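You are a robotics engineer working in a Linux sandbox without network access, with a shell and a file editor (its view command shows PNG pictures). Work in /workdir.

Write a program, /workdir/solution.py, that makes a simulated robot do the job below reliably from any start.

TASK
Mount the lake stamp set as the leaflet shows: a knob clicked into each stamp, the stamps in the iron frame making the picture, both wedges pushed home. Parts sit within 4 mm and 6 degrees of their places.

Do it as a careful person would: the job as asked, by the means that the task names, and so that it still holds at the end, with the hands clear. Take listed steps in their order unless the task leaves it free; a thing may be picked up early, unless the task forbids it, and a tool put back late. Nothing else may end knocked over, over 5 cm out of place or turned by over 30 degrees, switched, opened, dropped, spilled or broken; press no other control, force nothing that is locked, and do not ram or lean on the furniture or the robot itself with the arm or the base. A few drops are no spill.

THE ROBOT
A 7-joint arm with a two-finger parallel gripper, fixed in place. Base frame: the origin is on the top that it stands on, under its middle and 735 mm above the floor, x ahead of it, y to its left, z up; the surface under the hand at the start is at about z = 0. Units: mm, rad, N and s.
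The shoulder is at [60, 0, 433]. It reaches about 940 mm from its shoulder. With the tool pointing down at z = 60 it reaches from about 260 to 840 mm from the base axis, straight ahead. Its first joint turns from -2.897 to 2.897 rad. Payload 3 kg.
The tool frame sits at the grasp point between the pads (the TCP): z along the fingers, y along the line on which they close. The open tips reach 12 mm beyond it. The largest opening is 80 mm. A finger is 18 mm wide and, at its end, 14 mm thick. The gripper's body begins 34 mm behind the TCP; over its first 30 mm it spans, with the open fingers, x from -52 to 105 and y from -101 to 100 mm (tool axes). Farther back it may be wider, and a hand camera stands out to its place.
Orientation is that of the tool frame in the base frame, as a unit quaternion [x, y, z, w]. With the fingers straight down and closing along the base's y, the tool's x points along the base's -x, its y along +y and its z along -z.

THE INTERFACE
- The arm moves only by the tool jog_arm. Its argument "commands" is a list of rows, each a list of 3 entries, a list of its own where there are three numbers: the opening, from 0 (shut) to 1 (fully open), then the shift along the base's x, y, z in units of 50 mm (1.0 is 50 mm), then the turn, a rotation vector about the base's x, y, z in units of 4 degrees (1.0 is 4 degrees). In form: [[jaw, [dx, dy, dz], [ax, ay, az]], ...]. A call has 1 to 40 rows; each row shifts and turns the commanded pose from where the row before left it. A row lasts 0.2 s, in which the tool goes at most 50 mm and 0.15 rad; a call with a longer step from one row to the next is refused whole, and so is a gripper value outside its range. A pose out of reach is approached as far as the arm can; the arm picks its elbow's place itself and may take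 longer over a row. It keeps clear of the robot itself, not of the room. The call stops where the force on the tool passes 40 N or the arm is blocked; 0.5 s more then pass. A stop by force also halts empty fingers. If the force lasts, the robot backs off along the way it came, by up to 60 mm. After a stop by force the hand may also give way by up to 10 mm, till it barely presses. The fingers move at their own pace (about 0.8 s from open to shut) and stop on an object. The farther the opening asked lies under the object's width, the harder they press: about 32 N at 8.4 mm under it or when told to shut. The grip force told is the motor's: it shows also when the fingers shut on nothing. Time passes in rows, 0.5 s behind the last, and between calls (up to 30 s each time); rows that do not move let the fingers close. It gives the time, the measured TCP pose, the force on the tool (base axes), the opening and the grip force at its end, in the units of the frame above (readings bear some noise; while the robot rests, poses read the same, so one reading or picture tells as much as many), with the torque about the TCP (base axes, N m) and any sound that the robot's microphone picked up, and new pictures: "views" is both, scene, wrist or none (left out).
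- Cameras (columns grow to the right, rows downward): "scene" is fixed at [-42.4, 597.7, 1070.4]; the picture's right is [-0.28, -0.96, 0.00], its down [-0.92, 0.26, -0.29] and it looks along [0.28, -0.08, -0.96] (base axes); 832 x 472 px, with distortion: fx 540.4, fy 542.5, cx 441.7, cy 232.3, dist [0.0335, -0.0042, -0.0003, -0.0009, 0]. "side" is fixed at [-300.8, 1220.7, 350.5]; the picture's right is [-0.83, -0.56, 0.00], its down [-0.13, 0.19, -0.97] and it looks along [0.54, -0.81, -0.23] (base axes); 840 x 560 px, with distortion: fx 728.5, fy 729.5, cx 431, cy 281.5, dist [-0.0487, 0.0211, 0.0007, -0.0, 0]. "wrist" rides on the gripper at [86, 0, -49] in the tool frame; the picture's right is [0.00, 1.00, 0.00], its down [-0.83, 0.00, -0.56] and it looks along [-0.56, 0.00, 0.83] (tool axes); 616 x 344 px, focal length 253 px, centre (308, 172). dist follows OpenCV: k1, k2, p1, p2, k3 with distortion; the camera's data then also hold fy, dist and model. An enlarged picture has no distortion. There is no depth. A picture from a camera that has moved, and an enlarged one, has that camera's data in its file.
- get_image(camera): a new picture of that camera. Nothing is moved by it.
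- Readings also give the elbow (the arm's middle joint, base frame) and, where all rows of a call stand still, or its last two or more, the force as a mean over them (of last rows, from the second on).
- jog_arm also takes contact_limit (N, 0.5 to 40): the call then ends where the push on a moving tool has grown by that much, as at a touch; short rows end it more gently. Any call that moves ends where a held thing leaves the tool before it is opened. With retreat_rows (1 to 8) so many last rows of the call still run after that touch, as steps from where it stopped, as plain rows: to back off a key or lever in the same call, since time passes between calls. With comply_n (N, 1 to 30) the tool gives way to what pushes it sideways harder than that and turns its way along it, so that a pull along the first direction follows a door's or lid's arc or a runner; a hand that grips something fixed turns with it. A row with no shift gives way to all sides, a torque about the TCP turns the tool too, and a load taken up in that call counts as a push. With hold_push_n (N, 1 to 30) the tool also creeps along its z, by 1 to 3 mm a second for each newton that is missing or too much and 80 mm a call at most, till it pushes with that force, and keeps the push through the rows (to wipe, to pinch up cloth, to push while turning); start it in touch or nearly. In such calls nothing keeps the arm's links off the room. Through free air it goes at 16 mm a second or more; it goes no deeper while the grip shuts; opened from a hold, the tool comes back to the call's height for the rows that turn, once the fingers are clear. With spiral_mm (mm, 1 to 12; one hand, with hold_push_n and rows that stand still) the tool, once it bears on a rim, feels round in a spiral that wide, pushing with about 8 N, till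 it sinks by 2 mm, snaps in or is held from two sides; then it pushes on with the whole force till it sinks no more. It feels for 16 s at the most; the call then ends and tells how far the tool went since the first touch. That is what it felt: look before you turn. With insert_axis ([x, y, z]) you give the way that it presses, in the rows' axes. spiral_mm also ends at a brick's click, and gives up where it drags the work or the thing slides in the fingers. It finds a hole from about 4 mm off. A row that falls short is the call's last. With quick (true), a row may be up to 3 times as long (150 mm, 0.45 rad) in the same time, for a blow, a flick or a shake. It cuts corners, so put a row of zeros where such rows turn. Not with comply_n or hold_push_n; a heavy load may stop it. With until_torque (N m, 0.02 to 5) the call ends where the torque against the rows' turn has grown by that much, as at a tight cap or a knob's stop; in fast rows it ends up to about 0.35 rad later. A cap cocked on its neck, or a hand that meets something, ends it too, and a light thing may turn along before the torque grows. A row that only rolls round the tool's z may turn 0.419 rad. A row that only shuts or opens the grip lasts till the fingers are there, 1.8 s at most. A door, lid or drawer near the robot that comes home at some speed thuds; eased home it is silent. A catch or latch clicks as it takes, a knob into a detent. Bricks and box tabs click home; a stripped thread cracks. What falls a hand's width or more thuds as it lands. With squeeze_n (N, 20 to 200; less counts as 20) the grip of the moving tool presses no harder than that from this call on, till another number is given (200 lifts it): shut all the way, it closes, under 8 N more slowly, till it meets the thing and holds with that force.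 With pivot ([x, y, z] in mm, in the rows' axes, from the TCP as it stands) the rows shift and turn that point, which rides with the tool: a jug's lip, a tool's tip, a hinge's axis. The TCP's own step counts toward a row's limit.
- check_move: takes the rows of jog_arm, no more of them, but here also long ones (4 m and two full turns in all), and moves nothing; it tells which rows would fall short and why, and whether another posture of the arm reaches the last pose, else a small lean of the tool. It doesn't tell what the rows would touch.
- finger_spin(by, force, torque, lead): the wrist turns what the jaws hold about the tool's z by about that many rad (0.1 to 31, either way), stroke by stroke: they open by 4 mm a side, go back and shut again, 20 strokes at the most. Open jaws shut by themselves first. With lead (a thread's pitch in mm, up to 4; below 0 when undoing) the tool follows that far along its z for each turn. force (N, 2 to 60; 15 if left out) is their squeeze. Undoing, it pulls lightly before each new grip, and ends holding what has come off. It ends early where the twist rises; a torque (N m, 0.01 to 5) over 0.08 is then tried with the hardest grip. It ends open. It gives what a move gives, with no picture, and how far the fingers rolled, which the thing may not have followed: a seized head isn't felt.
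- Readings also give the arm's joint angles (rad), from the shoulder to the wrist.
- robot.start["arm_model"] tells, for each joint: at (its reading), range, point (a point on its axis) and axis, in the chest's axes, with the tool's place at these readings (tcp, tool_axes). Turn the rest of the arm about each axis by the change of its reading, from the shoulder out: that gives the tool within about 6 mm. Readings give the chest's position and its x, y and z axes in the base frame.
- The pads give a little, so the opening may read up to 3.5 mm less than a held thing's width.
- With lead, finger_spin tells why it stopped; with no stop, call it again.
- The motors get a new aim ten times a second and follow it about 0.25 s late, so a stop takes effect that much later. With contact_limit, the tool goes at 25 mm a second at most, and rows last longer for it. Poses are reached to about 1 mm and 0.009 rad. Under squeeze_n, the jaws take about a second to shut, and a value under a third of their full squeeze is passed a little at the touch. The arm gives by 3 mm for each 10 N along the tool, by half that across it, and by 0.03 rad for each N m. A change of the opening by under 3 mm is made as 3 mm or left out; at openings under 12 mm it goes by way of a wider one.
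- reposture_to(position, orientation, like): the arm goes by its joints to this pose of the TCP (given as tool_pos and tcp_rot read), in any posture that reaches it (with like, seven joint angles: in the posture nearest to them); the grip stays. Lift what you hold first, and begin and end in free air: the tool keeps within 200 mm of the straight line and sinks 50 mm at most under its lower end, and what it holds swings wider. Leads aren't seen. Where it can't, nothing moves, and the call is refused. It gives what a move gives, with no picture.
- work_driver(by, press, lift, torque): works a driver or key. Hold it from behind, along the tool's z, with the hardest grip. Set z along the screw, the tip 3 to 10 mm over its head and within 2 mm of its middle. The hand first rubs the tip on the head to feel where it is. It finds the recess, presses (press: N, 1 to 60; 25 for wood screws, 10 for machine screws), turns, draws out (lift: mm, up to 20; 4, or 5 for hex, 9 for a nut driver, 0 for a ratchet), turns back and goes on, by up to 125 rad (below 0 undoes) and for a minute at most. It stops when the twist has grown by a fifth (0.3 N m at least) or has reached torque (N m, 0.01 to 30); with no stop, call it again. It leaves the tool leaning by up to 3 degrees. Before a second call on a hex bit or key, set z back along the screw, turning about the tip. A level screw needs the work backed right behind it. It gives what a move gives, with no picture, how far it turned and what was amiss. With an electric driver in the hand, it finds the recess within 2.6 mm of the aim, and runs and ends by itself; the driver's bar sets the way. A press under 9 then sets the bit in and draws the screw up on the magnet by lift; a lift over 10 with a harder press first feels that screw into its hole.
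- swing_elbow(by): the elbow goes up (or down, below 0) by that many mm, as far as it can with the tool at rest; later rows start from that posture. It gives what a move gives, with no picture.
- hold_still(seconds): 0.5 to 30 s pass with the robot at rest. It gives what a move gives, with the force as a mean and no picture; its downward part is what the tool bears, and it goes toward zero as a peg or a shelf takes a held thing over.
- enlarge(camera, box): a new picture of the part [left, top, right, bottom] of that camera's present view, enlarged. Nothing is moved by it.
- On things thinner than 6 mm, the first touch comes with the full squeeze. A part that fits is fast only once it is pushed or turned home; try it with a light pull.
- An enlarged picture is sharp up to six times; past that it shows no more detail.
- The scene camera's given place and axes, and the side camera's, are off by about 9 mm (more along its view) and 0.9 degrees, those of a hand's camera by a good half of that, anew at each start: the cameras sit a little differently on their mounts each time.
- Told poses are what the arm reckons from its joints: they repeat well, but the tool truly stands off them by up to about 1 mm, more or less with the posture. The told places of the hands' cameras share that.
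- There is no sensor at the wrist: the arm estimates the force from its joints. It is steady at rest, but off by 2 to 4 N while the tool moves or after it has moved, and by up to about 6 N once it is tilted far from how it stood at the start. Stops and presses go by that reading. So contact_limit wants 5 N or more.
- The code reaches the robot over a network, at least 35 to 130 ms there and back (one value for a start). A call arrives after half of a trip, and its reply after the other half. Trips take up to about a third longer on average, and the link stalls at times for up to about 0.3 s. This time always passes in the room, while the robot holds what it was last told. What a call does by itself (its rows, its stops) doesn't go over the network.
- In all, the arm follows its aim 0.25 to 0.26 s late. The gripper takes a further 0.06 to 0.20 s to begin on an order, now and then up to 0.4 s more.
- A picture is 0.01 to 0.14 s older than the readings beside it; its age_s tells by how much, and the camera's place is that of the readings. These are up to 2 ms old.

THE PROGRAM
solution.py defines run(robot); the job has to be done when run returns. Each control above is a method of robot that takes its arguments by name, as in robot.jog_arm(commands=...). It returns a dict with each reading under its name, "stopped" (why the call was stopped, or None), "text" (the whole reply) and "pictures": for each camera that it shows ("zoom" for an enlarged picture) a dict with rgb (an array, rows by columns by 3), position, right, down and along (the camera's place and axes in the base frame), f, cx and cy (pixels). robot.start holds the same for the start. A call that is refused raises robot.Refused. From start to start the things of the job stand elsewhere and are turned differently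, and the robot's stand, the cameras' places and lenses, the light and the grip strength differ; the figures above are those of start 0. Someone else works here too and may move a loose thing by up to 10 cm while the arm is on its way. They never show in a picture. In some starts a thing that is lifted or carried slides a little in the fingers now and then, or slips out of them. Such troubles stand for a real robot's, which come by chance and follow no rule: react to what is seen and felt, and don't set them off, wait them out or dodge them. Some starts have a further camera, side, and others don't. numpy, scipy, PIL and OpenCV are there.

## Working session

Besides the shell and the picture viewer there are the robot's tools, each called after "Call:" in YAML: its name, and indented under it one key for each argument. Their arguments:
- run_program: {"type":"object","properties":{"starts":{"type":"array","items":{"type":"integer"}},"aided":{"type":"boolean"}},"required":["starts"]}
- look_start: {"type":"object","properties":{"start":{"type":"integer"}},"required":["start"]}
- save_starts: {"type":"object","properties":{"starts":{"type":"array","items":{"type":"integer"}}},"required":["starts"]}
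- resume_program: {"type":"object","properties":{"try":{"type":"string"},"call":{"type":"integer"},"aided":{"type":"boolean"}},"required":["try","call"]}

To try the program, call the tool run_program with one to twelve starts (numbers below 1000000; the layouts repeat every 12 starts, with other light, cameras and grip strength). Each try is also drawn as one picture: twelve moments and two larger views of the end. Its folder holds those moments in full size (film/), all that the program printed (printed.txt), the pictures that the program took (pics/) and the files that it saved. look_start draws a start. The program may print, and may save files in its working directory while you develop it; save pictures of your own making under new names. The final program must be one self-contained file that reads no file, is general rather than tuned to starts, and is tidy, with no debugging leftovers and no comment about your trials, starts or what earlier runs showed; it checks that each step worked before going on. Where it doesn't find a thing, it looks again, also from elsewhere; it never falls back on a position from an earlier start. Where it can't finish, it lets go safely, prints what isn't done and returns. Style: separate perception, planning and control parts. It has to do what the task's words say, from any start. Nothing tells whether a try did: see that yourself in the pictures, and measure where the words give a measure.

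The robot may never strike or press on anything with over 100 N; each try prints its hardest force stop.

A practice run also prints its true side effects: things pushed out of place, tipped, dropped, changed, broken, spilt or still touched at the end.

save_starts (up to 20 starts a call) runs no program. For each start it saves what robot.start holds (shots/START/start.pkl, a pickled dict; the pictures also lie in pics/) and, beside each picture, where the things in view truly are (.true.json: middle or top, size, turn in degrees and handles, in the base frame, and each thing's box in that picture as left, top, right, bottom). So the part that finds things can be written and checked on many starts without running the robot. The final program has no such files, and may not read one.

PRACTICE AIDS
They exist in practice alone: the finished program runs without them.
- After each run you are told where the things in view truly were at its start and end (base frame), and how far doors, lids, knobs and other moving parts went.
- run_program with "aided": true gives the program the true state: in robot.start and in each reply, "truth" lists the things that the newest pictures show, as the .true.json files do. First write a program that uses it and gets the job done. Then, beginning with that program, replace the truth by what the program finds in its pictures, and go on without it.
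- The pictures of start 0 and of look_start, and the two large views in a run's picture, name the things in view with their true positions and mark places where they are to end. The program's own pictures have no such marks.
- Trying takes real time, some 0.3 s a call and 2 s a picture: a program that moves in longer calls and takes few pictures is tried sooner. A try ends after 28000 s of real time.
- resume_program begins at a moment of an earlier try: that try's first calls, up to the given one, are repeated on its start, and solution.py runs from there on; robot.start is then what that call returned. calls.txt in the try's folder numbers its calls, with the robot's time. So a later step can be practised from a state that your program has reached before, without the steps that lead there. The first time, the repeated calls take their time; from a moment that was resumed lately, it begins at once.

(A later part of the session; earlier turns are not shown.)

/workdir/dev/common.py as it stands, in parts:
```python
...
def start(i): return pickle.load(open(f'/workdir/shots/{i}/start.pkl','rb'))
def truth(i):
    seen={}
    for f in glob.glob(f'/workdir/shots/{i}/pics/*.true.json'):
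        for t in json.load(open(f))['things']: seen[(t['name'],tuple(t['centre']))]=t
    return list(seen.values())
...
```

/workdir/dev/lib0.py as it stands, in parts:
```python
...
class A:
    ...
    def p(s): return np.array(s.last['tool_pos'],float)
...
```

```bash
cd /workdir; ls; ls src dev runs; cat src/00_head.py src/10_kit.py
```

```text
dev
pics
runs
shots
solution.py
src
start0
dev:
a.png
b.png
build.py
c.png
common.py
e1.py
e2.py
e3.py
e4.py
kfit.py
lib0.py
m0.png
m1.png
m2.png
meas.py
meas2.py
meas3.py
show.py
sol.py
t.py
x0.npy

runs:
002_start1
003_start0
004_start0
005_start0
006_start0
007_start0
008_start0

src:
00_head.py
10_kit.py
20_view.py
21_frame.py
"""Mount the lake stamp set in the order of its leaflet.

Row by row from the back, three stamps go into the iron frame and a knob is clicked into each;
then the short wedge and the long wedge are pushed home. A lying knob is first stood in a rack,
so that it can be taken from above. Lengths are in mm and angles in degrees, but for the arm's
joints. Poses are 4 x 4 matrices in the base frame unless their name or comment tells otherwise.
"""
import base64
import itertools
from dataclasses import dataclass

import cv2
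import numpy as np
from scipy.optimize import least_squares
from scipy.spatial.transform import Rotation


class Setback(Exception):
    """A step has not worked; the job looks again and tries anew."""


# ======================================================================================
# Geometry
# ======================================================================================

def shift(x=0.0, y=0.0, z=0.0):
    pose = np.eye(4)
    pose[:3, 3] = x, y, z
    return pose


def turn(x=0.0, y=0.0, z=0.0):
    """The pose that turns by this rotation vector."""
    pose = np.eye(4)
    pose[:3, :3] = Rotation.from_rotvec([x, y, z], degrees=True).as_matrix()
    return pose


def nudge(step):
    """The pose for a shift (first three numbers) and a rotation vector (last three)."""
    return shift(*step[:3]) @ turn(*step[3:])


def inverse(pose):
    return np.linalg.inv(pose)


def place(pose, points):
    """Points moved by a pose; a stack of poses gives a stack of point sets."""
    points = np.asarray(points, float)
    if points.ndim == 1:
        return pose[..., :3, :3] @ points + pose[..., :3, 3]
    return points @ np.swapaxes(pose[..., :3, :3], -1, -2) + pose[..., None, :3, 3]


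def origin(pose):
    return pose[..., :3, 3]


def length(vectors):
    return np.linalg.norm(vectors, axis=-1)


def unit(vectors):
    return vectors / np.maximum(length(vectors), 1e-9)[..., None]


def turn_between(start, end):
    """The rotation vector, in base axes, that takes one pose to another."""
    change = end[..., :3, :3] @ np.swapaxes(start[..., :3, :3], -1, -2)
    return Rotation.from_matrix(change).as_rotvec(degrees=True)


def heading(vector):
    return np.degrees(np.arctan2(vector[..., 1], vector[..., 0]))


def wrapped(angle):
    return (angle + 180) % 360 - 180


def tilt_of(pose):
    """How far the pose's z axis is from pointing up."""
    return np.degrees(np.arccos(np.clip(pose[..., 2, 2], -1, 1)))


def box(low, high):
    return np.array(list(itertools.product(*zip(low, high))), float)


def slab(x, y, width, depth, top, bottom=0.0):
    return box((x - width / 2, y - depth / 2, bottom), (x + width / 2, y + depth / 2, top))


def lathe(profile, sides=20):
    """Points on a body of revolution about z, from (height, radius) pairs."""
    angles = np.linspace(0, 2 * np.pi, sides, endpoint=False)
    return np.array([(r * np.cos(a), r * np.sin(a), z) for z, r in profile for a in angles])


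def skin(low, high, spacing):
    """Points spread over the faces of a box."""
    ticks = [np.linspace(a, b, int(np.ceil((b - a) / spacing)) + 1) for a, b in zip(low, high)]
    points = np.stack(np.meshgrid(*ticks), -1).reshape(-1, 3)
    return points[(np.isclose(points, low) | np.isclose(points, high)).any(1)]


DOWN = turn(y=180)


# ======================================================================================
# The kit
# Its axes: origin on the table under the iron frame's middle, x to the picture's right,
# y towards the leaflet.
# ======================================================================================

MAT_SIZE, MAT_TOP = (680, 330), 6.0
FRAME_OUTER, FRAME_INNER, FRAME_MOUTH = (188.5, 142.3), (168.5, 122.5), (172.2, 125.8)
FRAME_TOP, FRAME_FLOOR, BRASS_WIDTH = 26.0, 11.0, 60.4
RACK_TOP = 18.0
RACKS = [slab(230, 60, 178, 24, RACK_TOP), slab(-215, 125, 228, 24, RACK_TOP)]
RACK_HOLES = [(155 + 50 * i, 60, RACK_TOP) for i in range(4)] + \
             [(-115 - 50 * i, 125, RACK_TOP) for i in range(5)]
WEDGE_STANDS = [slab(215, 128, 126, 22, 20), slab(0, -122, 181, 22, 20)]
FRAME_WALLS = [slab(side * 89.25, 0, 10, 142.5, FRAME_TOP) for side in (-1, 1)] + \
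              [slab(0, side * 66.25, 188.5, 10, FRAME_TOP) for side in (-1, 1)]
LEAFLET = [slab(-15, 189 + 5.2 * i, 440, 12, 10 * (i + 1)) for i in range(28)] + \
          [slab(-15, 360, 440, 70, 280)]
ROOM_WALL = slab(0, 440, 2400, 110, 1200)

# A stamp's axes: origin at its hole, in the top face; x and y as in the picture.
STAMP_HEIGHT = 20.0
STAMP_ROWS = [(35, {"treetop": 63, "cloud": 41, "bird": 53}),
              (45, {"trunk": 49, "hillside": 71, "peak": 37}),
              (31, {"ripple": 43, "shore": 67, "bay": 47})]

# A knob's axes: origin at the tip of its peg, z towards its head.
KNOB_LENGTH, KNOB_PEG, KNOB_HEAD, KNOB_WIDTH = 41.0, 10.0, 33.0, 17.0
KNOB_PARTS = [lathe([(0, 2.5), (1.3, 3.75), (10, 3.75)]),
              lathe([(10, 6), (13, 6), (19, 5)]),
              lathe([(19, 5), (27, 8.5), (38.5, 8.5), (40.3, 7), (41, 4.5)])]
KNOB_SLOPE, KNOB_TIP_HEIGHT = 9.0, 4.0  # as it lies on a level top

# A wedge's axes: origin under the middle of its blade, x along it, z up its handle.
WEDGE_THICKNESS, WEDGE_BLADE, WEDGE_HEIGHT, WEDGE_HANDLE = 8.0, 24.0, 66.0, 28.0


@dataclass(frozen=True)
class Design:
    """What a part is like, and its pose in the kit's axes once it is mounted."""
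    name: str
    kind: str
    size: tuple
    parts: tuple
    home: np.ndarray = None


def stamp_designs():
    designs, back = {}, FRAME_INNER[1] / 2 - 0.5
    for depth, row in STAMP_ROWS:
        left = -FRAME_INNER[0] / 2 + 0.5
        for name, width in row.items():
            home = shift(left + width / 2, back - depth / 2, FRAME_FLOOR + STAMP_HEIGHT)
            body = slab(0, 0, width, depth, 0, -STAMP_HEIGHT)
            designs[name] = Design(name, "stamp", (width, depth), (body,), home)
            left += width + 1
        back -= depth + 1
    return designs


def wedge_design(name, span, home):
    parts = (slab(0, 0, span, WEDGE_THICKNESS, WEDGE_BLADE),
             slab(0, 0, WEDGE_HANDLE, WEDGE_THICKNESS, WEDGE_HEIGHT, WEDGE_BLADE))
    return Design(name, "wedge", (span, WEDGE_THICKNESS), parts, home)


STAMPS = stamp_designs()
KNOB = Design("knob", "knob", (KNOB_WIDTH, KNOB_WIDTH), tuple(KNOB_PARTS))
WEDGES = {"short": wedge_design("short", 112, shift(80, 4.2, FRAME_FLOOR) @ turn(z=90)),
          "long": wedge_design("long", 167, shift(0, -57, FRAME_FLOOR))}
WEDGE_RESTS = {"short": shift(215, 128, MAT_TOP), "long": shift(0, -122, MAT_TOP)}


@dataclass(eq=False)
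class Thing:
    """A part where it was last seen."""
    design: Design
    pose: np.ndarray
    match: float = 0.0

    @property
    def solids(self):
        return [place(self.pose, part) for part in self.design.parts]

    @property
    def middle(self):
        points = np.concatenate(self.design.parts)
        return place(self.pose, (points.min(0) + points.max(0)) / 2)
```

```bash
cd /workdir; cat src/20_view.py src/21_frame.py; cat dev/build.py dev/common.py dev/lib0.py dev/kfit.py
```

```text
# ======================================================================================
# Perception: pictures
# ======================================================================================

class View:
    """A picture with its camera's pose (x right, y down, z along); mount corrects that pose."""

    def __init__(self, picture, mount=np.eye(4)):
        self.rgb = np.asarray(picture["rgb"], np.float32)
        axes = np.column_stack([picture[name] for name in ("right", "down", "along")])
        self.told = shift(*picture["position"])
        self.told[:3, :3] = Rotation.from_matrix(axes).as_matrix()
        self.pose = self.told @ mount
        self.focus = np.array([picture["f"], picture.get("fy", picture["f"])])
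        self.centre = np.array([picture["cx"], picture["cy"]]) - 0.5
        self.radial = picture.get("dist", (0, 0))[:2]
        self.size = np.array(self.rgb.shape[1::-1])

    def project(self, points, pose=None):
        pose = self.pose if pose is None else pose
        local = (points - origin(pose)) @ pose[:3, :3]
        flat = local[..., :2] / np.maximum(local[..., 2:], 1.0)
        if any(self.radial):
            square = np.minimum((flat ** 2).sum(-1, keepdims=True), 2.0)
            flat = flat * (1 + square * (self.radial[0] + square * self.radial[1]))
        return self.centre + self.focus * flat

    def scale(self, points):
        """Pixels to the mm at these points."""
        return self.focus[0] / np.maximum((points - origin(self.pose)) @ self.pose[:3, 2], 1.0)

    def shows(self, pixels, border=1):
        return ((pixels >= border) & (pixels <= self.size - 1 - border)).all(-1)

    def on_level(self, pixels, z):
        """Where the rays of these pixels meet the height z."""
        flat = (np.asarray(pixels, float) - self.centre) / self.focus
        rays = flat @ self.pose[:3, :2].T + self.pose[:3, 2]
        reach = (z - self.pose[2, 3]) / np.minimum(rays[..., 2:], -1e-3)
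        return origin(self.pose) + rays * reach

    def plan(self, middle, half, step):
        """The picture as from straight above, round a point and at its height.

        Gives the colours, which of them the picture holds, and the points that they belong to.
        """
        ticks = np.arange(-half, half + step / 2, step)
        points = middle + np.stack([*np.meshgrid(ticks, ticks), np.zeros((len(ticks),) * 2)], -1)
        pixels = self.project(points)
        sharp = blurred(self.rgb, 0.4 * step * min(self.scale(middle), self.focus[0] / 150))
        return sample(sharp, pixels), self.shows(pixels), points


def blurred(image, sigma):
    return cv2.GaussianBlur(image, (0, 0), sigma) if sigma > 0.3 else image


def sample(image, pixels):
    """The image's values at a grid of pixel positions."""
    return cv2.remap(image, pixels.astype(np.float32), None, cv2.INTER_LINEAR,
                     borderMode=cv2.BORDER_REPLICATE)


def tones(rgb):
    """Log brightness, log red to green and log green to blue; light shifts the first alone."""
    red, green, blue = np.moveaxis(np.log(rgb + 6), -1, 0)
    return np.stack([np.log(rgb.mean(-1) + 6), red - green, green - blue], -1)


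def ramp(values, low, high):
    return np.clip((values - low) / (high - low), 0, 1).astype(np.float32)


def redness(rgb):
    tone = tones(rgb)
    return ramp(tone[..., 1] - 0.7 * np.abs(tone[..., 2]), 0.1, 0.34)


def yellowness(rgb):
    tone = tones(rgb)
    return ramp(tone[..., 2] - 1.3 * np.abs(tone[..., 1] - 0.1), 0.35, 0.75)


def greyness(rgb):
    tone = tones(rgb)
    return ramp(tone[..., 1] + tone[..., 2], 0.3, 0.12) * ramp(rgb.mean(-1), 190, 140)


# ======================================================================================
# Perception: the iron frame and the hand camera's mount
# ======================================================================================

def spot_kit(view, middle=(300, 200), half=800, step=4.0):
    """The kit's rough pose, from the grey frame between the yellow wedges, and a score for it."""
    rgb, seen, points = view.plan(np.array([*middle, FRAME_TOP]), half, step)
    grey, yellow = greyness(rgb) * seen, yellowness(rgb) * seen
    ticks = np.arange(-320, 321, step)
    grid = np.stack(np.meshgrid(ticks, ticks), -1)

    def patch(local, x, y, width, depth):
        inside = (np.abs(local - (x, y)) <= (width / 2, depth / 2)).all(-1)
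        return inside.astype(np.float32)

    def contrast(local, x, y, width, depth, rim):
        core = patch(local, x, y, width, depth)
        ring = patch(local, x, y, width + 2 * rim, depth + 2 * rim) - core
        return core / core.sum() - ring / ring.sum()

    best = (-1.0, None)
    for angle in range(0, 360, 3):
        local = grid @ turn(z=angle)[:2, :2]
        wedges = sum(contrast(local, *origin(WEDGE_RESTS[name])[:2], design.size[0], 30, 25)
                     for name, design in WEDGES.items())
        score = cv2.filter2D(grey, -1, contrast(local, 0, 0, *FRAME_OUTER, 20), borderType=0)
        score += 0.7 * cv2.filter2D(yellow, -1, wedges, borderType=0)
        peak = np.unravel_index(score.argmax(), score.shape)
        if score[peak] > best[0]:
            best = (float(score[peak]), shift(*points[peak][:2]) @ turn(z=angle))
    return best[1], best[0]


def rim_points(width, depth, y=0.0, spacing=9.0):
    """Points along a rectangle on the frame's top, and their outward normals."""
    points, normals = [], []
    for normal in ((1, 0, 0), (-1, 0, 0), (0, 1, 0), (0, -1, 0)):
        normal = np.array(normal, float)
        along = np.cross((0, 0, 1), normal)
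        out, half = np.abs([normal, along]) @ (width / 2, depth / 2, 0)
        for offset in np.linspace(2.5 - half, half - 2.5, max(3, int(2 * half / spacing))):
            points.append(normal * out + along * offset + (0, y, FRAME_TOP))
            normals.append(normal)
    return np.array(points), np.array(normals)


def frame_edges(view, kit):
    """Points on the frame's edges that stand out in this view, and the way to their warm side."""
    outer, outward = rim_points(*FRAME_OUTER)
    camera = place(inverse(kit), origin(view.pose))
    outer[((camera - outer) * outward).sum(1) > 0, 2] = np.nan
    wall = (FRAME_OUTER[1] - FRAME_MOUTH[1]) / 2
    brass, off_brass = rim_points(BRASS_WIDTH, wall, (wall - FRAME_OUTER[1]) / 2, 5.0)
    points, normals = np.vstack([outer, brass]), np.vstack([outward, -off_brass])
    keep = np.isfinite(points[:, 2]) & ~((points[:, 1] < -71) & (np.abs(points[:, 0]) < 34))
    return points[keep], normals[keep]


def image_normals(view, points, normals):
    """The unit normals, in the picture, of level edges with these normals."""
    pixels = view.project(points)
    along = unit(view.project(points + np.cross((0, 0, 1), normals)) - pixels)
    across = np.column_stack([-along[:, 1], along[:, 0]])
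    side = np.sign(((view.project(points + normals) - pixels) * across).sum(1))
    return pixels, across * side[:, None]


def edge_offsets(image, pixels, normals, reach):
    """How far along each normal the image rises fastest, and how fast."""
    steps = np.arange(-reach, reach + 0.1, 0.25)
    along = np.column_stack([-normals[:, 1], normals[:, 0]])
    line = pixels[:, None] + steps[:, None] * normals[:, None]
    profile = np.mean([sample(image, line + k * along[:, None]) for k in range(-3, 4)], axis=0)
    slope = cv2.GaussianBlur(np.gradient(profile, axis=1), (9, 1), 2.0) * 4
    peak = slope.argmax(1)
    inside = (peak > 0) & (peak < len(steps) - 1)
    return steps[peak], slope.max(1) * inside


def best_slide(image, pixels, normals, reach):
    """The shift in the picture that lays these edge points best on rising edges."""
    rise_y, rise_x = np.gradient(blurred(image, 2.0))
    ticks = np.arange(-reach, reach + 1, 1.5)
    slides = np.stack(np.meshgrid(ticks, ticks), -1).reshape(-1, 2)
    spots = pixels + slides[:, None]
    rise = sample(rise_x, spots) * normals[:, 0] + sample(rise_y, spots) * normals[:, 1]
    return slides[np.clip(rise, -4, 4).sum(1).argmax()]


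def fit_frame(views, kit, mount):
    """The kit's pose and the hand camera's mount that lay the frame's edges on these views.

    Also gives the share of edge points that were found in their place.
    """
    def unpack(x):
        return kit @ shift(*x[:3]) @ turn(z=x[3]), mount @ nudge(x[4:])

    x, spread = np.zeros(10), np.array([30, 30, 1.0, 10, 5, 5, 5, 0.6, 0.6, 0.6])
    for stage, reach in enumerate((5.0, 4.0, 2.5, 1.5, 1.0, 1.0)):
        now_kit, now_mount = unpack(x)
        found, wanted = [], 0
        for view in views:
            view.pose = view.told @ now_mount
            local, normals = frame_edges(view, now_kit)
            points = place(now_kit, local)
            pixels, normals = image_normals(view, points, normals @ now_kit[:3, :3].T)
            warmth = view.rgb[..., 0] - view.rgb[..., 2]
            image = warmth if stage < 3 else view.rgb[..., 0]
            scale = view.scale(points)
            if stage < 2:
                pixels = pixels + best_slide(warmth, pixels, normals, 16 * scale.mean())
            offsets, rise = edge_offsets(image, pixels, normals, max(2.0, reach * scale.mean()))
            shown = view.shows(pixels, 8)
            keep = shown & (rise > 1.0)
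            wanted += shown.sum()
            edges = pixels + offsets[:, None] * normals
            found.append((view, local[keep], edges[keep], (normals / scale[:, None])[keep]))

        def misses(x):
            now_kit, now_mount = unpack(x)
            return np.concatenate([0.3 * x / spread] + [
                ((view.project(place(now_kit, local), view.told @ now_mount) - edges) * weight).sum(1)
                for view, local, edges, weight in found])

        fit = least_squares(misses, x, loss="cauchy", f_scale=reach / 2 if stage < 3 else 0.35)
        x = fit.x
    return *unpack(x), (np.abs(fit.fun[10:]) < 0.6).sum() / max(wanted, 40)

import glob,sys,os
os.chdir('/workdir')
src=''.join(open(f).read() for f in sorted(glob.glob('src/*.py'))).rstrip()+'\n'
open('dev/sol.py','w').write(src)
if len(sys.argv)>1:
    open('solution.py','w').write(src+''.join('\n\n'+open('dev/'+a).read() for a in sys.argv[1:] if a!='final'))
import sys,pickle,glob,json,time
from sol import *
np.set_printoptions(precision=2,suppress=True,linewidth=170)
def start(i): return pickle.load(open(f'/workdir/shots/{i}/start.pkl','rb'))
def truth(i):
    seen={}
    for f in glob.glob(f'/workdir/shots/{i}/pics/*.true.json'):
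        for t in json.load(open(f))['things']: seen[(t['name'],tuple(t['centre']))]=t
    return list(seen.values())
def true_kit(i):
    w=[t for t in truth(i%12) if t['name']=='long wedge'][0]
    return shift(*w['centre'][:2])@turn(z=w['yaw'])@shift(0,122)
def draw(im,view,solids,col=(255,0,255),k=1):
    for s in solids:
        h=cv2.convexHull(view.project(s).astype('f4')); cv2.polylines(im,[np.round(((h+.5)*k-.5)*16).astype('i4')],True,col,1,cv2.LINE_AA,4)
def tile(ims,n,name='/workdir/dev/a.png',w=None):
    if w: ims=[cv2.resize(i,(w,int(w*ims[0].shape[0]/ims[0].shape[1])),interpolation=cv2.INTER_AREA) for i in ims]
    ims=list(ims)
    while len(ims)%n: ims.append(ims[0]*0)
    cv2.imwrite(name,np.vstack([np.hstack(ims[k:k+n]) for k in range(0,len(ims),n)])[...,::-1].clip(0,255).astype('u1'))
import numpy as np, cv2, pickle, time
from scipy.spatial.transform import Rotation as Rot
np.set_printoptions(precision=2, suppress=True, linewidth=160)
DOWN=np.diag([-1.,1,-1])
def Rz(d): return Rot.from_euler('z',d,degrees=True).as_matrix()
def Ry(d): return Rot.from_euler('y',d,degrees=True).as_matrix()
def Rx(d): return Rot.from_euler('x',d,degrees=True).as_matrix()
class A:
    def __init__(s,robot):
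        s.r=robot; s.last=robot.start; s.jaw=1.0; s.log=[]; s.cp=s.p; s.cR=s.R
    @property
    def p(s): return np.array(s.last['tool_pos'],float)
    @property
    def R(s): return Rot.from_quat(s.last['tcp_rot']).as_matrix()
    def go(s,p,R=None,jaw=None,step=40,ang=7,still=0,verbose=False,**kw):
        if jaw is not None: s.jaw=jaw
        R=s.cR if R is None else R
        d=np.array(p,float)-s.cp; w=Rot.from_matrix(R@s.cR.T).as_rotvec(degrees=True)
        n=int(max(1,np.ceil(np.linalg.norm(d)/step),np.ceil(np.linalg.norm(w)/ang)))
        rows=[[s.jaw,list(map(float,d/n/50)),list(map(float,w/n/4))]]*n+[[s.jaw,[0,0,0],[0,0,0]]]*still
        for i in range(0,len(rows),40):
            s.last=s.r.jog_arm(commands=rows[i:i+40],**kw)
            if s.last['stopped']: break
        s.cp,s.cR=(s.p,s.R) if s.last['stopped'] else (np.array(p,float),R)
        e=s.p-np.array(p); ew=Rot.from_matrix(s.R@R.T).as_rotvec(degrees=True)
        print('go',np.array(p,float),'err',e,ew,'F',s.last['ft_force'],'w',s.last['gripper_width'],s.last['finger_force'],'stop',s.last['stopped'],'t',s.last['t'], {k:v for k,v in s.last.items() if k not in s.r.start and k not in ('mean force',"joints allow a turn about the tool's z of")})
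        if verbose: print(s.last['text'])
        return s.last
    def pic(s,cam='wrist',box=None,tag=''):
        r=s.r.get_image(camera=cam) if box is None else s.r.enlarge(camera=cam,box=[int(b) for b in box])
        p=dict(r['pictures'][cam if box is None else 'zoom']); p['tcp']=s.p; p['R']=s.R; p['tag']=tag; p['cam']=cam; p['truth']=r.get('truth'); p['q']=s.last['joint angles']
        s.log.append(p); return p
    def save(s,name='log.pkl'):
        pickle.dump(s.log,open(name,'wb'))
def proj(c,P):
    d=np.asarray(P,float)-c['position']; z=d@c['along']
    return np.stack([c['cx']+c['f']*(d@c['right'])/z, c['cy']+c.get('fy',c['f'])*(d@c['down'])/z],-1)
def zoom_at(a,cam,P,half,tag=''):
    c=a.r.start['pictures'][cam] if cam!='wrist' else None
    if c is None:
        R=a.R; c=dict(position=a.p+R@[86,0,-49],right=R[:,1],down=R@[-.826,0,-.563],along=R@[-.563,0,.826],f=252.9,cx=308,cy=172); h,w=344,616
    else: h,w=c['rgb'].shape[:2]
    u=proj(c,P); r=half*c['f']/((np.array(P)-c['position'])@c['along'])
    return a.pic(cam,[max(0,u[0]-r*w/h),max(0,u[1]-r),min(w,u[0]+r*w/h),min(h,u[1]+r)],tag)
CAMP=np.array([86.,0,-49]); ALONG=np.array([-.5634,0,.8262])
def look(a,T,yaw,pitch,dist,half=None,tag=''):
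    "camera axis hits T; pitch=tool tilt (+: camera looks more vertical)"
    R=Rz(yaw)@DOWN@Ry(pitch)
    p=np.array(T,float)-R@ALONG*dist-R@CAMP
    a.go(p,R,still=1)
    a.pic(tag=tag)
    if half: zoom_at(a,'wrist',T,half,tag)
from scipy.optimize import least_squares
X0=np.array([-5.49,-1.73,-0.53,*np.radians([-0.34,0.34,-0.16]),-0.32])
def camfix(p,x=X0):
    R=np.stack([p['right'],p['down'],p['along']],1); u,_,v=np.linalg.svd(R); R=u@v
    R2=R@Rot.from_rotvec(x[3:6]).as_matrix()
    return dict(position=p['position']+R@x[:3],right=R2[:,0],down=R2[:,1],along=R2[:,2],f=p['f'],cx=p['cx']+x[6],cy=p['cy']+x[6])
PARTS=[[(0,2.5),(1.3,3.75),(10,3.75)],[(10,6),(13,6),(19,5)],[(19,5),(27,8.5),(38.5,8.5),(40.3,7),(41,4.5)]]
def sdist(c,C,ax,pts):
    e1=np.cross(ax,[0.1,0.2,1]); e1/=np.linalg.norm(e1); e2=np.cross(ax,e1); t=np.linspace(0,2*np.pi,24,endpoint=False)
    ring=np.cos(t)[:,None]*e1+np.sin(t)[:,None]*e2; best=None
    for part in PARTS:
        P=np.concatenate([C+ax*(20.5-s)+r*ring for s,r in part]); u=proj(c,P)
        h=u[cv2.convexHull(u.astype('f4'),returnPoints=False)[:,0]]; e=np.roll(h,-1,0)-h; n=np.stack([e[:,1],-e[:,0]],1); n/=np.linalg.norm(n,axis=1)[:,None]+1e-9
        d=(pts@n.T-(h*n).sum(1)).max(1); best=d if best is None else np.minimum(best,d)
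    return best*((C-c['position'])@c['along'])/c['f']
def contour(p,c,C):
    l=np.log(cv2.GaussianBlur(p['rgb'].astype('f4'),(0,0),1)+8); red=l[...,0]-l[...,1]-0.7*(l[...,1]-l[...,2])
    cs,_=cv2.findContours((red>0.25).astype('u1'),cv2.RETR_EXTERNAL,cv2.CHAIN_APPROX_NONE); u=proj(c,C)
    k=max([k for k in cs if len(k)>40],key=lambda k:cv2.pointPolygonTest(k,(float(u[0]),float(u[1])),True))
    return k[::2,0].astype(float)
def axis(h,p): return np.array([np.cos(h)*np.cos(p),np.sin(h)*np.cos(p),-np.sin(p)])
def kfit(ps,C):
    V=[(camfix(p),contour(p,camfix(p),C)) for p in ps]
    def res(x): return np.concatenate([sdist(c,x[:3],axis(x[3],x[4]),k) for c,k in V]+[[(x[2]-13.4)*1,(x[4]-.157)*10]])
    s=min([least_squares(res,[*C,h,.157],loss='soft_l1',f_scale=.3,diff_step=None,max_nfev=30) for h in (0,1.6,3.1,4.7)],key=lambda s:s.cost)
    print('kfit',s.x[:3],np.degrees(s.x[3:]),np.median(abs(s.fun)),np.median(s.fun))
    return s.x[:3],axis(*s.x[3:])
```

View /workdir/start0/pics/000_scene.png

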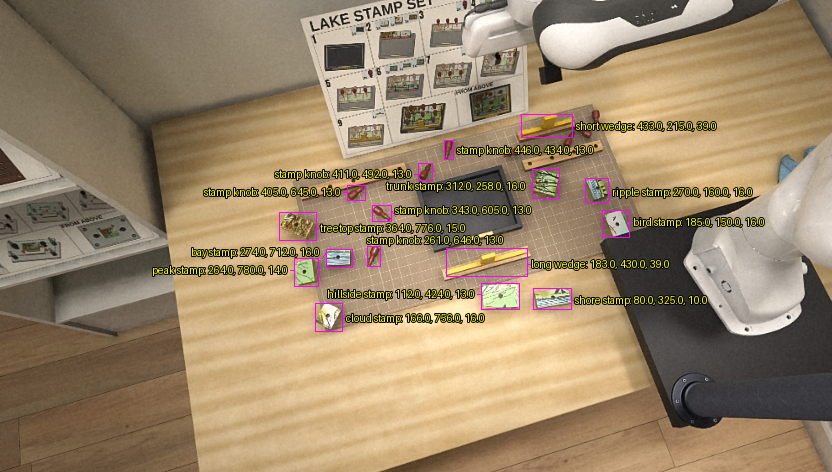

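View /workdir/start0/pics/000_wrist.png

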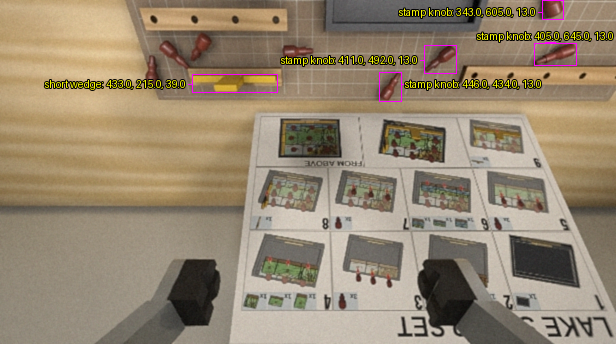

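```bash
cd /workdir/dev; python3 build.py; cat > t.py <<'E'
from common import *
s=start(0)
print(s.keys()); print(s['text']); print(s['arm_model'])
for t in truth(0): print(t)
for r in ('004','005','006','008'):
    L=pickle.load(open(f'/workdir/runs/{r}_start0/log.pkl','rb'))
    print(r,[(p['tag'],p['cam'],p['rgb'].shape[:2],round(p['f'])) for p in L])
E
python3 t.py; ls ../runs/008_start0
```

```text
dict_keys(['stopped', 'text', 't', 'tool_pos', 'tcp_rot', 'ft_force', 'wrist_torque', 'gripper_width', 'finger_force', 'joint angles', 'elbow', 'chest position', 'chest axes', 'pictures', 'arm_model'])
t: 0.0
tool_pos: [430.0, 318.9, 333.2]
tcp_rot: [-0.001, 1.0, 0.0, 0.0]
ft_force: [0.0, 0.0, 0.0]
wrist_torque: [0.0, 0.0, 0.0]
gripper_width: 80.0
finger_force: 0.1
joint angles: [0.709, -0.04, 0.003, 2.393, 0.0, 0.787, 0.71]
elbow: [113.0, 45.9, 752.0]
chest position: [0.0, 0.1, 433.1]
chest axes: [[1.0, 0.0, 0.0], [0.0, 1.0, 0.0], [0.0, 0.0, 1.0]]
{'at': [0.70791, -0.03979, 0.00314, 2.39267, 0.0, 0.78784, 0.71], 'range': [[-2.86234, 2.86234], [-1.72788, 1.72788], [-2.86234, 2.86234], [0.10472, 3.03687], [-2.86234, 2.86234], [-0.57596, 3.12414], [-3.64774, 2.07694]], 'point': [[60.0, 0.0, 0.0], [60.0, 0.0, 0.0], [50.5, -8.2, 315.8], [112.9, 45.6, 319.1], [363.4, 261.3, 106.9], [363.4, 261.3, 106.9], [430.1, 318.8, 0.0]], 'axis': [[0.0, 0.0, 1.0], [-0.6502, 0.7598, 0.0], [-0.0302, -0.0258, 0.9992], [-0.6526, 0.7577, -0.0001], [0.5375, 0.4629, -0.7048], [-0.6526, 0.7577, -0.0001], [0.0007, 0.0004, -1.0]], 'slides': [False, False, False, False, False, False, False], 'tcp': [430.2, 318.9, -100.0], 'tool_axes': [[-1.0, -0.001, -0.0007], [-0.001, 1.0, 0.0004], [0.0007, 0.0004, -1.0]]}
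{'name': 'treetop stamp', 'centre': [364.0, 776.0, 15.0], 'size': [63.0, 35.0, 20.0], 'yaw': 49.0, 'tilt': 9, 'foot_top_z': [0.0, 31.0], 'box': [279, 212, 316, 240]}
{'name': 'cloud stamp', 'centre': [166.0, 756.0, 16.0], 'size': [41.0, 35.0, 20.0], 'yaw': -42.0, 'tilt': 0, 'foot_top_z': [6.0, 26.0], 'box': [315, 303, 342, 331]}
{'name': 'bird stamp', 'centre': [185.0, 150.0, 16.0], 'size': [53.0, 35.0, 20.0], 'yaw': 180.0, 'tilt': 0, 'foot_top_z': [6.0, 26.0], 'box': [602, 210, 629, 237]}
{'name': 'trunk stamp', 'centre': [312.0, 258.0, 16.0], 'size': [49.0, 45.0, 20.0], 'yaw': -32.0, 'tilt': 0, 'foot_top_z': [6.0, 26.0], 'box': [532, 169, 559, 198]}
{'name': 'hillside stamp', 'centre': [112.0, 424.0, 13.0], 'size': [71.0, 45.0, 20.0], 'yaw': -103.0, 'tilt': 9, 'foot_top_z': [0.0, 26.0], 'box': [481, 283, 519, 309]}
{'name': 'peak stamp', 'centre': [264.0, 780.0, 14.0], 'size': [37.0, 45.0, 20.0], 'yaw': -95.0, 'tilt': 13, 'foot_top_z': [0.0, 28.0], 'box': [294, 258, 318, 286]}
{'name': 'ripple stamp', 'centre': [270.0, 160.0, 16.0], 'size': [43.0, 31.0, 20.0], 'yaw': 180.0, 'tilt': 0, 'foot_top_z': [6.0, 26.0], 'box': [585, 178, 608, 202]}
{'name': 'shore stamp', 'centre': [80.0, 325.0, 10.0], 'size': [67.0, 31.0, 20.0], 'yaw': -97.0, 'tilt': 0, 'foot_top_z': [0.0, 20.0], 'box': [533, 288, 571, 309]}
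{'name': 'bay stamp', 'centre': [274.0, 712.0, 16.0], 'size': [47.0, 31.0, 20.0], 'yaw': -104.0, 'tilt': 0, 'foot_top_z': [6.0, 26.0], 'box': [326, 249, 352, 267]}
{'name': 'short wedge', 'centre': [433.0, 215.0, 39.0], 'size': [112.0, 8.0, 66.0], 'yaw': -90.0, 'tilt': 0, 'foot_top_z': [6.0, 72.0], 'box': [521, 114, 572, 137]}
{'name': 'long wedge', 'centre': [183.0, 430.0, 39.0], 'size': [167.0, 8.0, 66.0], 'yaw': -90.0, 'tilt': 0, 'foot_top_z': [6.0, 72.0], 'box': [446, 248, 527, 276]}
{'name': 'stamp knob', 'centre': [343.0, 605.0, 13.0], 'size': [17.0, 17.0, 41.0], 'yaw': -81.0, 'tilt': 81, 'foot_top_z': [0.0, 27.0], 'box': [372, 205, 391, 221]}
{'name': 'stamp knob', 'centre': [411.0, 492.0, 13.0], 'size': [17.0, 17.0, 41.0], 'yaw': 18.0, 'tilt': 81, 'foot_top_z': [0.0, 27.0], 'box': [418, 163, 432, 180]}
{'name': 'stamp knob', 'centre': [405.0, 645.0, 13.0], 'size': [17.0, 17.0, 41.0], 'yaw': -1.0, 'tilt': 81, 'foot_top_z': [0.0, 27.0], 'box': [347, 185, 365, 200]}
{'name': 'stamp knob', 'centre': [446.0, 434.0, 13.0], 'size': [17.0, 17.0, 41.0], 'yaw': -146.0, 'tilt': 81, 'foot_top_z': [0.0, 27.0], 'box': [444, 140, 453, 159]}
{'name': 'stamp knob', 'centre': [261.0, 646.0, 13.0], 'size': [17.0, 17.0, 41.0], 'yaw': -157.0, 'tilt': 81, 'foot_top_z': [0.0, 27.0], 'box': [367, 246, 380, 266]}
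004 [('', 'wrist', (344, 616), 253), ('', 'wrist', (344, 616), 455), ('', 'side', (564, 840), 2495), ('', 'wrist', (344, 616), 253), ('', 'wrist', (344, 616), 326), ('', 'side', (564, 840), 2551), ('', 'wrist', (344, 616), 253), ('', 'wrist', (344, 616), 390), ('', 'side', (564, 840), 2518), ('', 'wrist', (344, 616), 253), ('', 'wrist', (344, 616), 392), ('', 'side', (564, 840), 2528), ('', 'wrist', (344, 616), 253), ('', 'wrist', (344, 616), 388), ('', 'side', (564, 840), 2518), ('', 'wrist', (344, 616), 253), ('', 'wrist', (344, 616), 530), ('', 'side', (564, 840), 2460), ('', 'side', (564, 840), 2461), ('', 'side', (564, 840), 2461), ('', 'side', (564, 840), 6824), ('', 'wrist', (344, 616), 253), ('', 'side', (564, 840), 2461), ('', 'side', (564, 840), 6856), ('', 'wrist', (344, 616), 253)]
005 [('frame', 'wrist', (344, 616), 253), ('frame', 'wrist', (344, 616), 527), ('frame', 'wrist', (344, 616), 253), ('frame', 'wrist', (344, 616), 524), ('frame', 'wrist', (344, 616), 253), ('frame', 'wrist', (344, 616), 527), ('frame', 'wrist', (344, 616), 253), ('frame', 'wrist', (344, 616), 444), ('frame', 'wrist', (344, 616), 253), ('frame', 'wrist', (344, 616), 446), ('frame', 'wrist', (344, 616), 253), ('frame', 'wrist', (344, 616), 526), ('frame', 'wrist', (344, 616), 253), ('frame', 'wrist', (344, 616), 845), ('frame', 'wrist', (344, 616), 253), ('frame', 'wrist', (344, 616), 845), ('long', 'wrist', (344, 616), 253), ('long', 'wrist', (344, 616), 745), ('long', 'wrist', (344, 616), 253), ('long', 'wrist', (344, 616), 657), ('long', 'wrist', (344, 616), 253), ('long', 'wrist', (344, 616), 663), ('knob', 'wrist', (344, 616), 253), ('knob', 'wrist', (344, 616), 1606), ('knob', 'wrist', (344, 616), 253), ('knob', 'wrist', (344, 616), 1606), ('rack5', 'wrist', (344, 616), 253),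 ('rack5', 'wrist', (344, 616), 635), ('rack5', 'wrist', (344, 616), 253), ('rack5', 'wrist', (344, 616), 638), ('bay', 'wrist', (344, 616), 253), ('bay', 'wrist', (344, 616), 1366), ('rack4', 'wrist', (344, 616), 253), ('rack4', 'wrist', (344, 616), 640), ('rack4', 'wrist', (344, 616), 253), ('rack4', 'wrist', (344, 616), 635), ('rack4', 'wrist', (344, 616), 253), ('rack4', 'wrist', (344, 616), 638), ('leaf', 'wrist', (344, 616), 253), ('', 'side', (564, 840), 2113), ('', 'scene', (474, 832), 1203)]
006 [('', 'side', (564, 840), 5720), ('', 'wrist', (344, 616), 1498), ('', 'side', (564, 840), 5720), ('', 'wrist', (344, 616), 1498), ('', 'wrist', (344, 616), 663), ('', 'side', (564, 840), 7371), ('', 'wrist', (344, 616), 721), ('', 'side', (564, 840), 7371), ('', 'wrist', (344, 616), 695), ('', 'side', (564, 840), 7371), ('', 'wrist', (344, 616), 900), ('', 'side', (564, 840), 7371), ('', 'wrist', (344, 616), 791), ('', 'side', (564, 840), 7371), ('', 'wrist', (344, 616), 654), ('', 'side', (564, 840), 7371), ('', 'wrist', (344, 616), 811)]
008 [('', 'wrist', (344, 616), 253), ('', 'wrist', (344, 616), 1442), ('', 'wrist', (344, 616), 253), ('', 'wrist', (344, 616), 1456), ('', 'side', (564, 840), 5329), ('', 'wrist', (344, 616), 660), ('', 'side', (564, 840), 5329), ('', 'wrist', (344, 616), 660), ('', 'wrist', (344, 616), 663), ('', 'side', (564, 840), 7371), ('', 'wrist', (344, 616), 718), ('', 'side', (564, 840), 7371), ('', 'wrist', (344, 616), 685), ('', 'side', (564, 840), 7371), ('', 'wrist', (344, 616), 888), ('', 'side', (564, 840), 7371), ('', 'wrist', (344, 616), 783), ('', 'side', (564, 840), 7371), ('', 'wrist', (344, 616), 685), ('', 'side', (564, 840), 7371), ('', 'wrist', (344, 616), 806)]
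calls.txt
film
film.png
log.pkl
pics
printed.txt
solution.py
```

```bash
cd /workdir; df -h . | tail -1; du -sh runs; ls runs/008_start0/pics | head -8; cat runs/008_start0/pics/$(ls runs/008_start0/pics | grep json | head -2 | tail -1); echo; head -12 runs/008_start0/calls.txt | cut -c1-200; cat dev/e4.py; tail -30 runs/008_start0/printed.txt | cut -c1-260
```

```text
/dev/vda        252G  1.7G   80G   3% /
175M	runs
000_scene.json
000_scene.png
000_side.json
000_side.png
000_wrist.json
000_wrist.png
003_wrist.json
003_wrist.png
{"position": [-300.8, 1220.7, 350.5], "right": [-0.8288, -0.5595, 0.0], "down": [-0.1313, 0.1946, -0.9721], "along": [0.5438, -0.8057, -0.2347], "f": 728.5, "cx": 431.0, "cy": 281.5, "fy": 729.5, "dist": [-0.0487, 0.0211, 0.0007, -0.0, 0], "model": "radial", "age_s": 0.039}
1 2.0 s jog_arm
2 3.7 s jog_arm
3 3.8 s get_image
4 3.9 s enlarge
5 6.9 s jog_arm
6 6.9 s get_image
7 7.0 s enlarge
8 12.1 s jog_arm
9 13.4 s jog_arm
10 14.8 s jog_arm
11 14.8 s enlarge
12 14.9 s enlarge
def run(robot):
    a=A(robot)
    a.go([300,430,120],DOWN)
    def raw(rows,**k):
        a.last=robot.jog_arm(commands=rows,**k); print(a.p,Rot.from_matrix(a.R@DOWN.T).as_rotvec(degrees=True),a.last['ft_force'],a.last['t'])
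    Z=[0,0,0]
    print('pure z')
    for i in range(10): raw([[1,[0,0,-.06],Z]])
    print('zero')
    for i in range(3): raw([[1,Z,Z]])
    print('tiny')
    for i in range(8): raw([[1,[.004,0,0],Z]])
    print('multi')
    for i in range(8): raw([[1,[0,0,.02*(-1)**i],Z]]*10)
    print('contact')
    for i in range(8): raw([[1,[0,0,.06*(-1)**i],Z]]*3,contact_limit=6)
    print('still after')
    for i in range(6): raw([[1,[0,0,.1*(-1)**i],Z]]+[[1,Z,Z]]*5)
    r=robot.reposture_to(position=[300,430,200],orientation=[0,1,0,0],like=[0.3,0.3,0.7,2.4,-0.3,0.5,1.0]); print(r['text'])
    r=robot.reposture_to(position=[300,430,200],orientation=[0,1,0,0],like=[1.3,0.3,-0.3,2.4,0.2,0.5,1.0]); print(r['text'][:300])
    r=robot.reposture_to(position=[500,0,200],orientation=[0,1,0,0],like=[0,0.1,0,2.4,0.,0.5,0]); print(r['text'][:300])
[0.7, 1.143, 0.506, 1.59, 0.658, 0.553, 1.004]
go [271.7  639.37  22.76] err [ 0.7  -0.77 -0.36] [-0.27  0.09  0.09] F [0.3, 1.9, 0.3] w 32.2 0.0 stop None t 14.8 {}
go [271.7  639.37  22.76] err [ 0.6  -0.77 -0.46] [-0.27  0.09  0.09] F [0.2, 1.8, 0.3] w 15.7 32.4 stop None t 16.7 {}
go [271.7  639.37 122.76] err [ 0.2  -0.97 -0.36] [-0.1  -0.08 -0.  ] F [-0.4, 1.0, -1.5] w 15.7 32.0 stop None t 18.0 {}
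go [300. 430. 150.] err [ 0.3 -1.4 -0.4] [-0.11 -0.23 -0.23] F [1.0, 0.8, -0.5] w 15.7 31.7 stop None t 20.5 {}
go [358.49 278.06 134.02] err [ 0.11 -0.66  0.08] [0.27 0.11 0.22] F [0.4, -1.3, -0.9] w 15.7 32.6 stop None t 22.2 {}
[2.096, 0.787, -0.977, 2.733, -0.056, -0.068, 1.681]
go [358.49 278.06  58.02] err [ 0.01 -1.46 -1.32] [-0.02 -0.09 -0.11] F [0.5, 0.0, -0.3] w 15.7 32.1 stop None t 23.2 {}
go [358.49 278.06  58.02] err [-0.09 -1.36 -1.02] [-0.02 -0.09 -0.11] F [0.8, -0.2, -0.8] w 15.7 31.6 stop None t 24.0 {}
go [358.49 278.06  45.02] err [ 0.41 -1.36 -0.92] [ 0.07 -0.22 -0.07] F [3.5, -0.9, -1.2] w 15.7 32.2 stop None t 25.7 {}
go [358.49 278.06  45.02] err [-0.49 -0.96 -0.92] [ 0.07 -0.22 -0.07] F [2.2, -1.8, -1.7] w 31.7 0.0 stop None t 27.2 {}
go [358.49 278.06 114.02] err [-0.09 -0.76 -0.72] [ 0.08 -0.11 -0.08] F [1.5, -1.8, -0.7] w 31.7 0.0 stop None t 28.2 {}
go [364.7 275.8  79. ] err [ 0.  -1.2 -1. ] [-0.11 -0.23 -0.11] F [0.5, -0.4, -1.1] w 31.7 0.1 stop None t 30.1 {}
go [364.7 275.8  45. ] err [-0.2 -1.  -0.3] [-0.11 -0.23 -0.11] F [0.8, 1.1, -1.1] w 31.7 0.1 stop None t 32.2 {}
go [364.7 275.8  45. ] err [-0.2 -1.  -0.2] [-0.11 -0.23 -0.11] F [0.8, 1.2, -0.9] w 15.9 31.5 stop None t 34.2 {}
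go [364.7 275.8  89. ] err [-0.9 -0.8  0.2] [-0.11 -0.23 -0.11] F [0.8, 0.5, -0.3] w 15.9 32.0 stop None t 35.2 {}
go [311.8 258.6  67. ] err [ 0.  -0.9 -1. ] [-0.11 -0.23 -0.11] F [-0.1, 0.1, -1.5] w 15.9 31.9 stop None t 36.1 {}
go [311.8 258.6  67. ] err [-0.1 -1.3 -0.9] [-0.11 -0.23 -0.11] F [-0.4, 0.6, -1.2] w 15.9 31.7 stop None t 36.9 {}
go [311.8 258.6  59. ] err [-0.2 -1.1 -0.8] [-0.11 -0.23 -0.11] F [0.9, 0.6, 0.3] w 15.9 31.8 stop None t 38.9 {}
go [311.8 258.6  56. ] err [ 0.  -1.2 -0.6] [-0.11 -0.23 -0.11] F [0.3, 0.9, -0.8] w 15.9 31.8 stop None t 40.2 {}
go [311.8 258.6  54. ] err [ 0.  -1.1 -0.1] [-0.11 -0.23 -0.11] F [-0.5, 0.0, -0.3] w 15.9 31.7 stop None t 41.4 {}
go [311.8 258.6  52. ] err [ 0.1 -0.9  1.6] [-0.11 -0.23 -0.11] F [-0.6, -0.6, 4.2] w 15.9 32.0 stop None t 42.6 {}
go [311.8 258.6  50. ] err [ 0.7 -0.4  3.3] [-0.11 -0.23 -0.11] F [-1.0, -1.5, 8.3] w 15.9 32.4 stop None t 43.7 {}
go [311.8 258.6  48. ] err [ 0.1 -0.4  3.4] [-0.11 -0.23 -0.11] F [-1.3, -2.1, 10.1] w 15.9 31.9 stop None t 44.9 {}
go [311.8 258.6  46. ] err [ 0.6 -0.5  4.1] [ 0.   -0.23  0.  ] F [-1.4, -0.6, 12.0] w 15.9 31.8 stop None t 46.1 {'heard': 'snap'}
go [311.8 258.6  44. ] err [ 0.3 -0.4  5.2] [ 0.11 -0.34 -0.11] F [0.5, -1.0, 16.0] w 15.9 31.9 stop None t 47.2 {}
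go [311.8 258.6  71. ] err [-0.6 -0.8 -0.6] [-0.11 -0.23 -0.11] F [0.8, 0.4, -0.8] w 15.9 31.6 stop None t 48.2 {}
go [311.8 258.6  53. ] err [ 0.  -1.  -0.6] [-0.11 -0.23 -0.11] F [0.5, 0.3, -1.0] w 15.9 31.5 stop None t 49.7 {}
go [311.8 258.6  53. ] err [ 0.1 -1.  -0.5] [-0.11 -0.23 -0.11] F [0.5, 0.2, -0.6] w 31.9 0.0 stop None t 51.1 {}
go [311.8 258.6 146. ] err [-0.7 -1.2 -0.9] [-0.11 -0.23 -0.11] F [0.8, 0.9, -1.1] w 31.9 0.1 stop None t 52.2 {}
```

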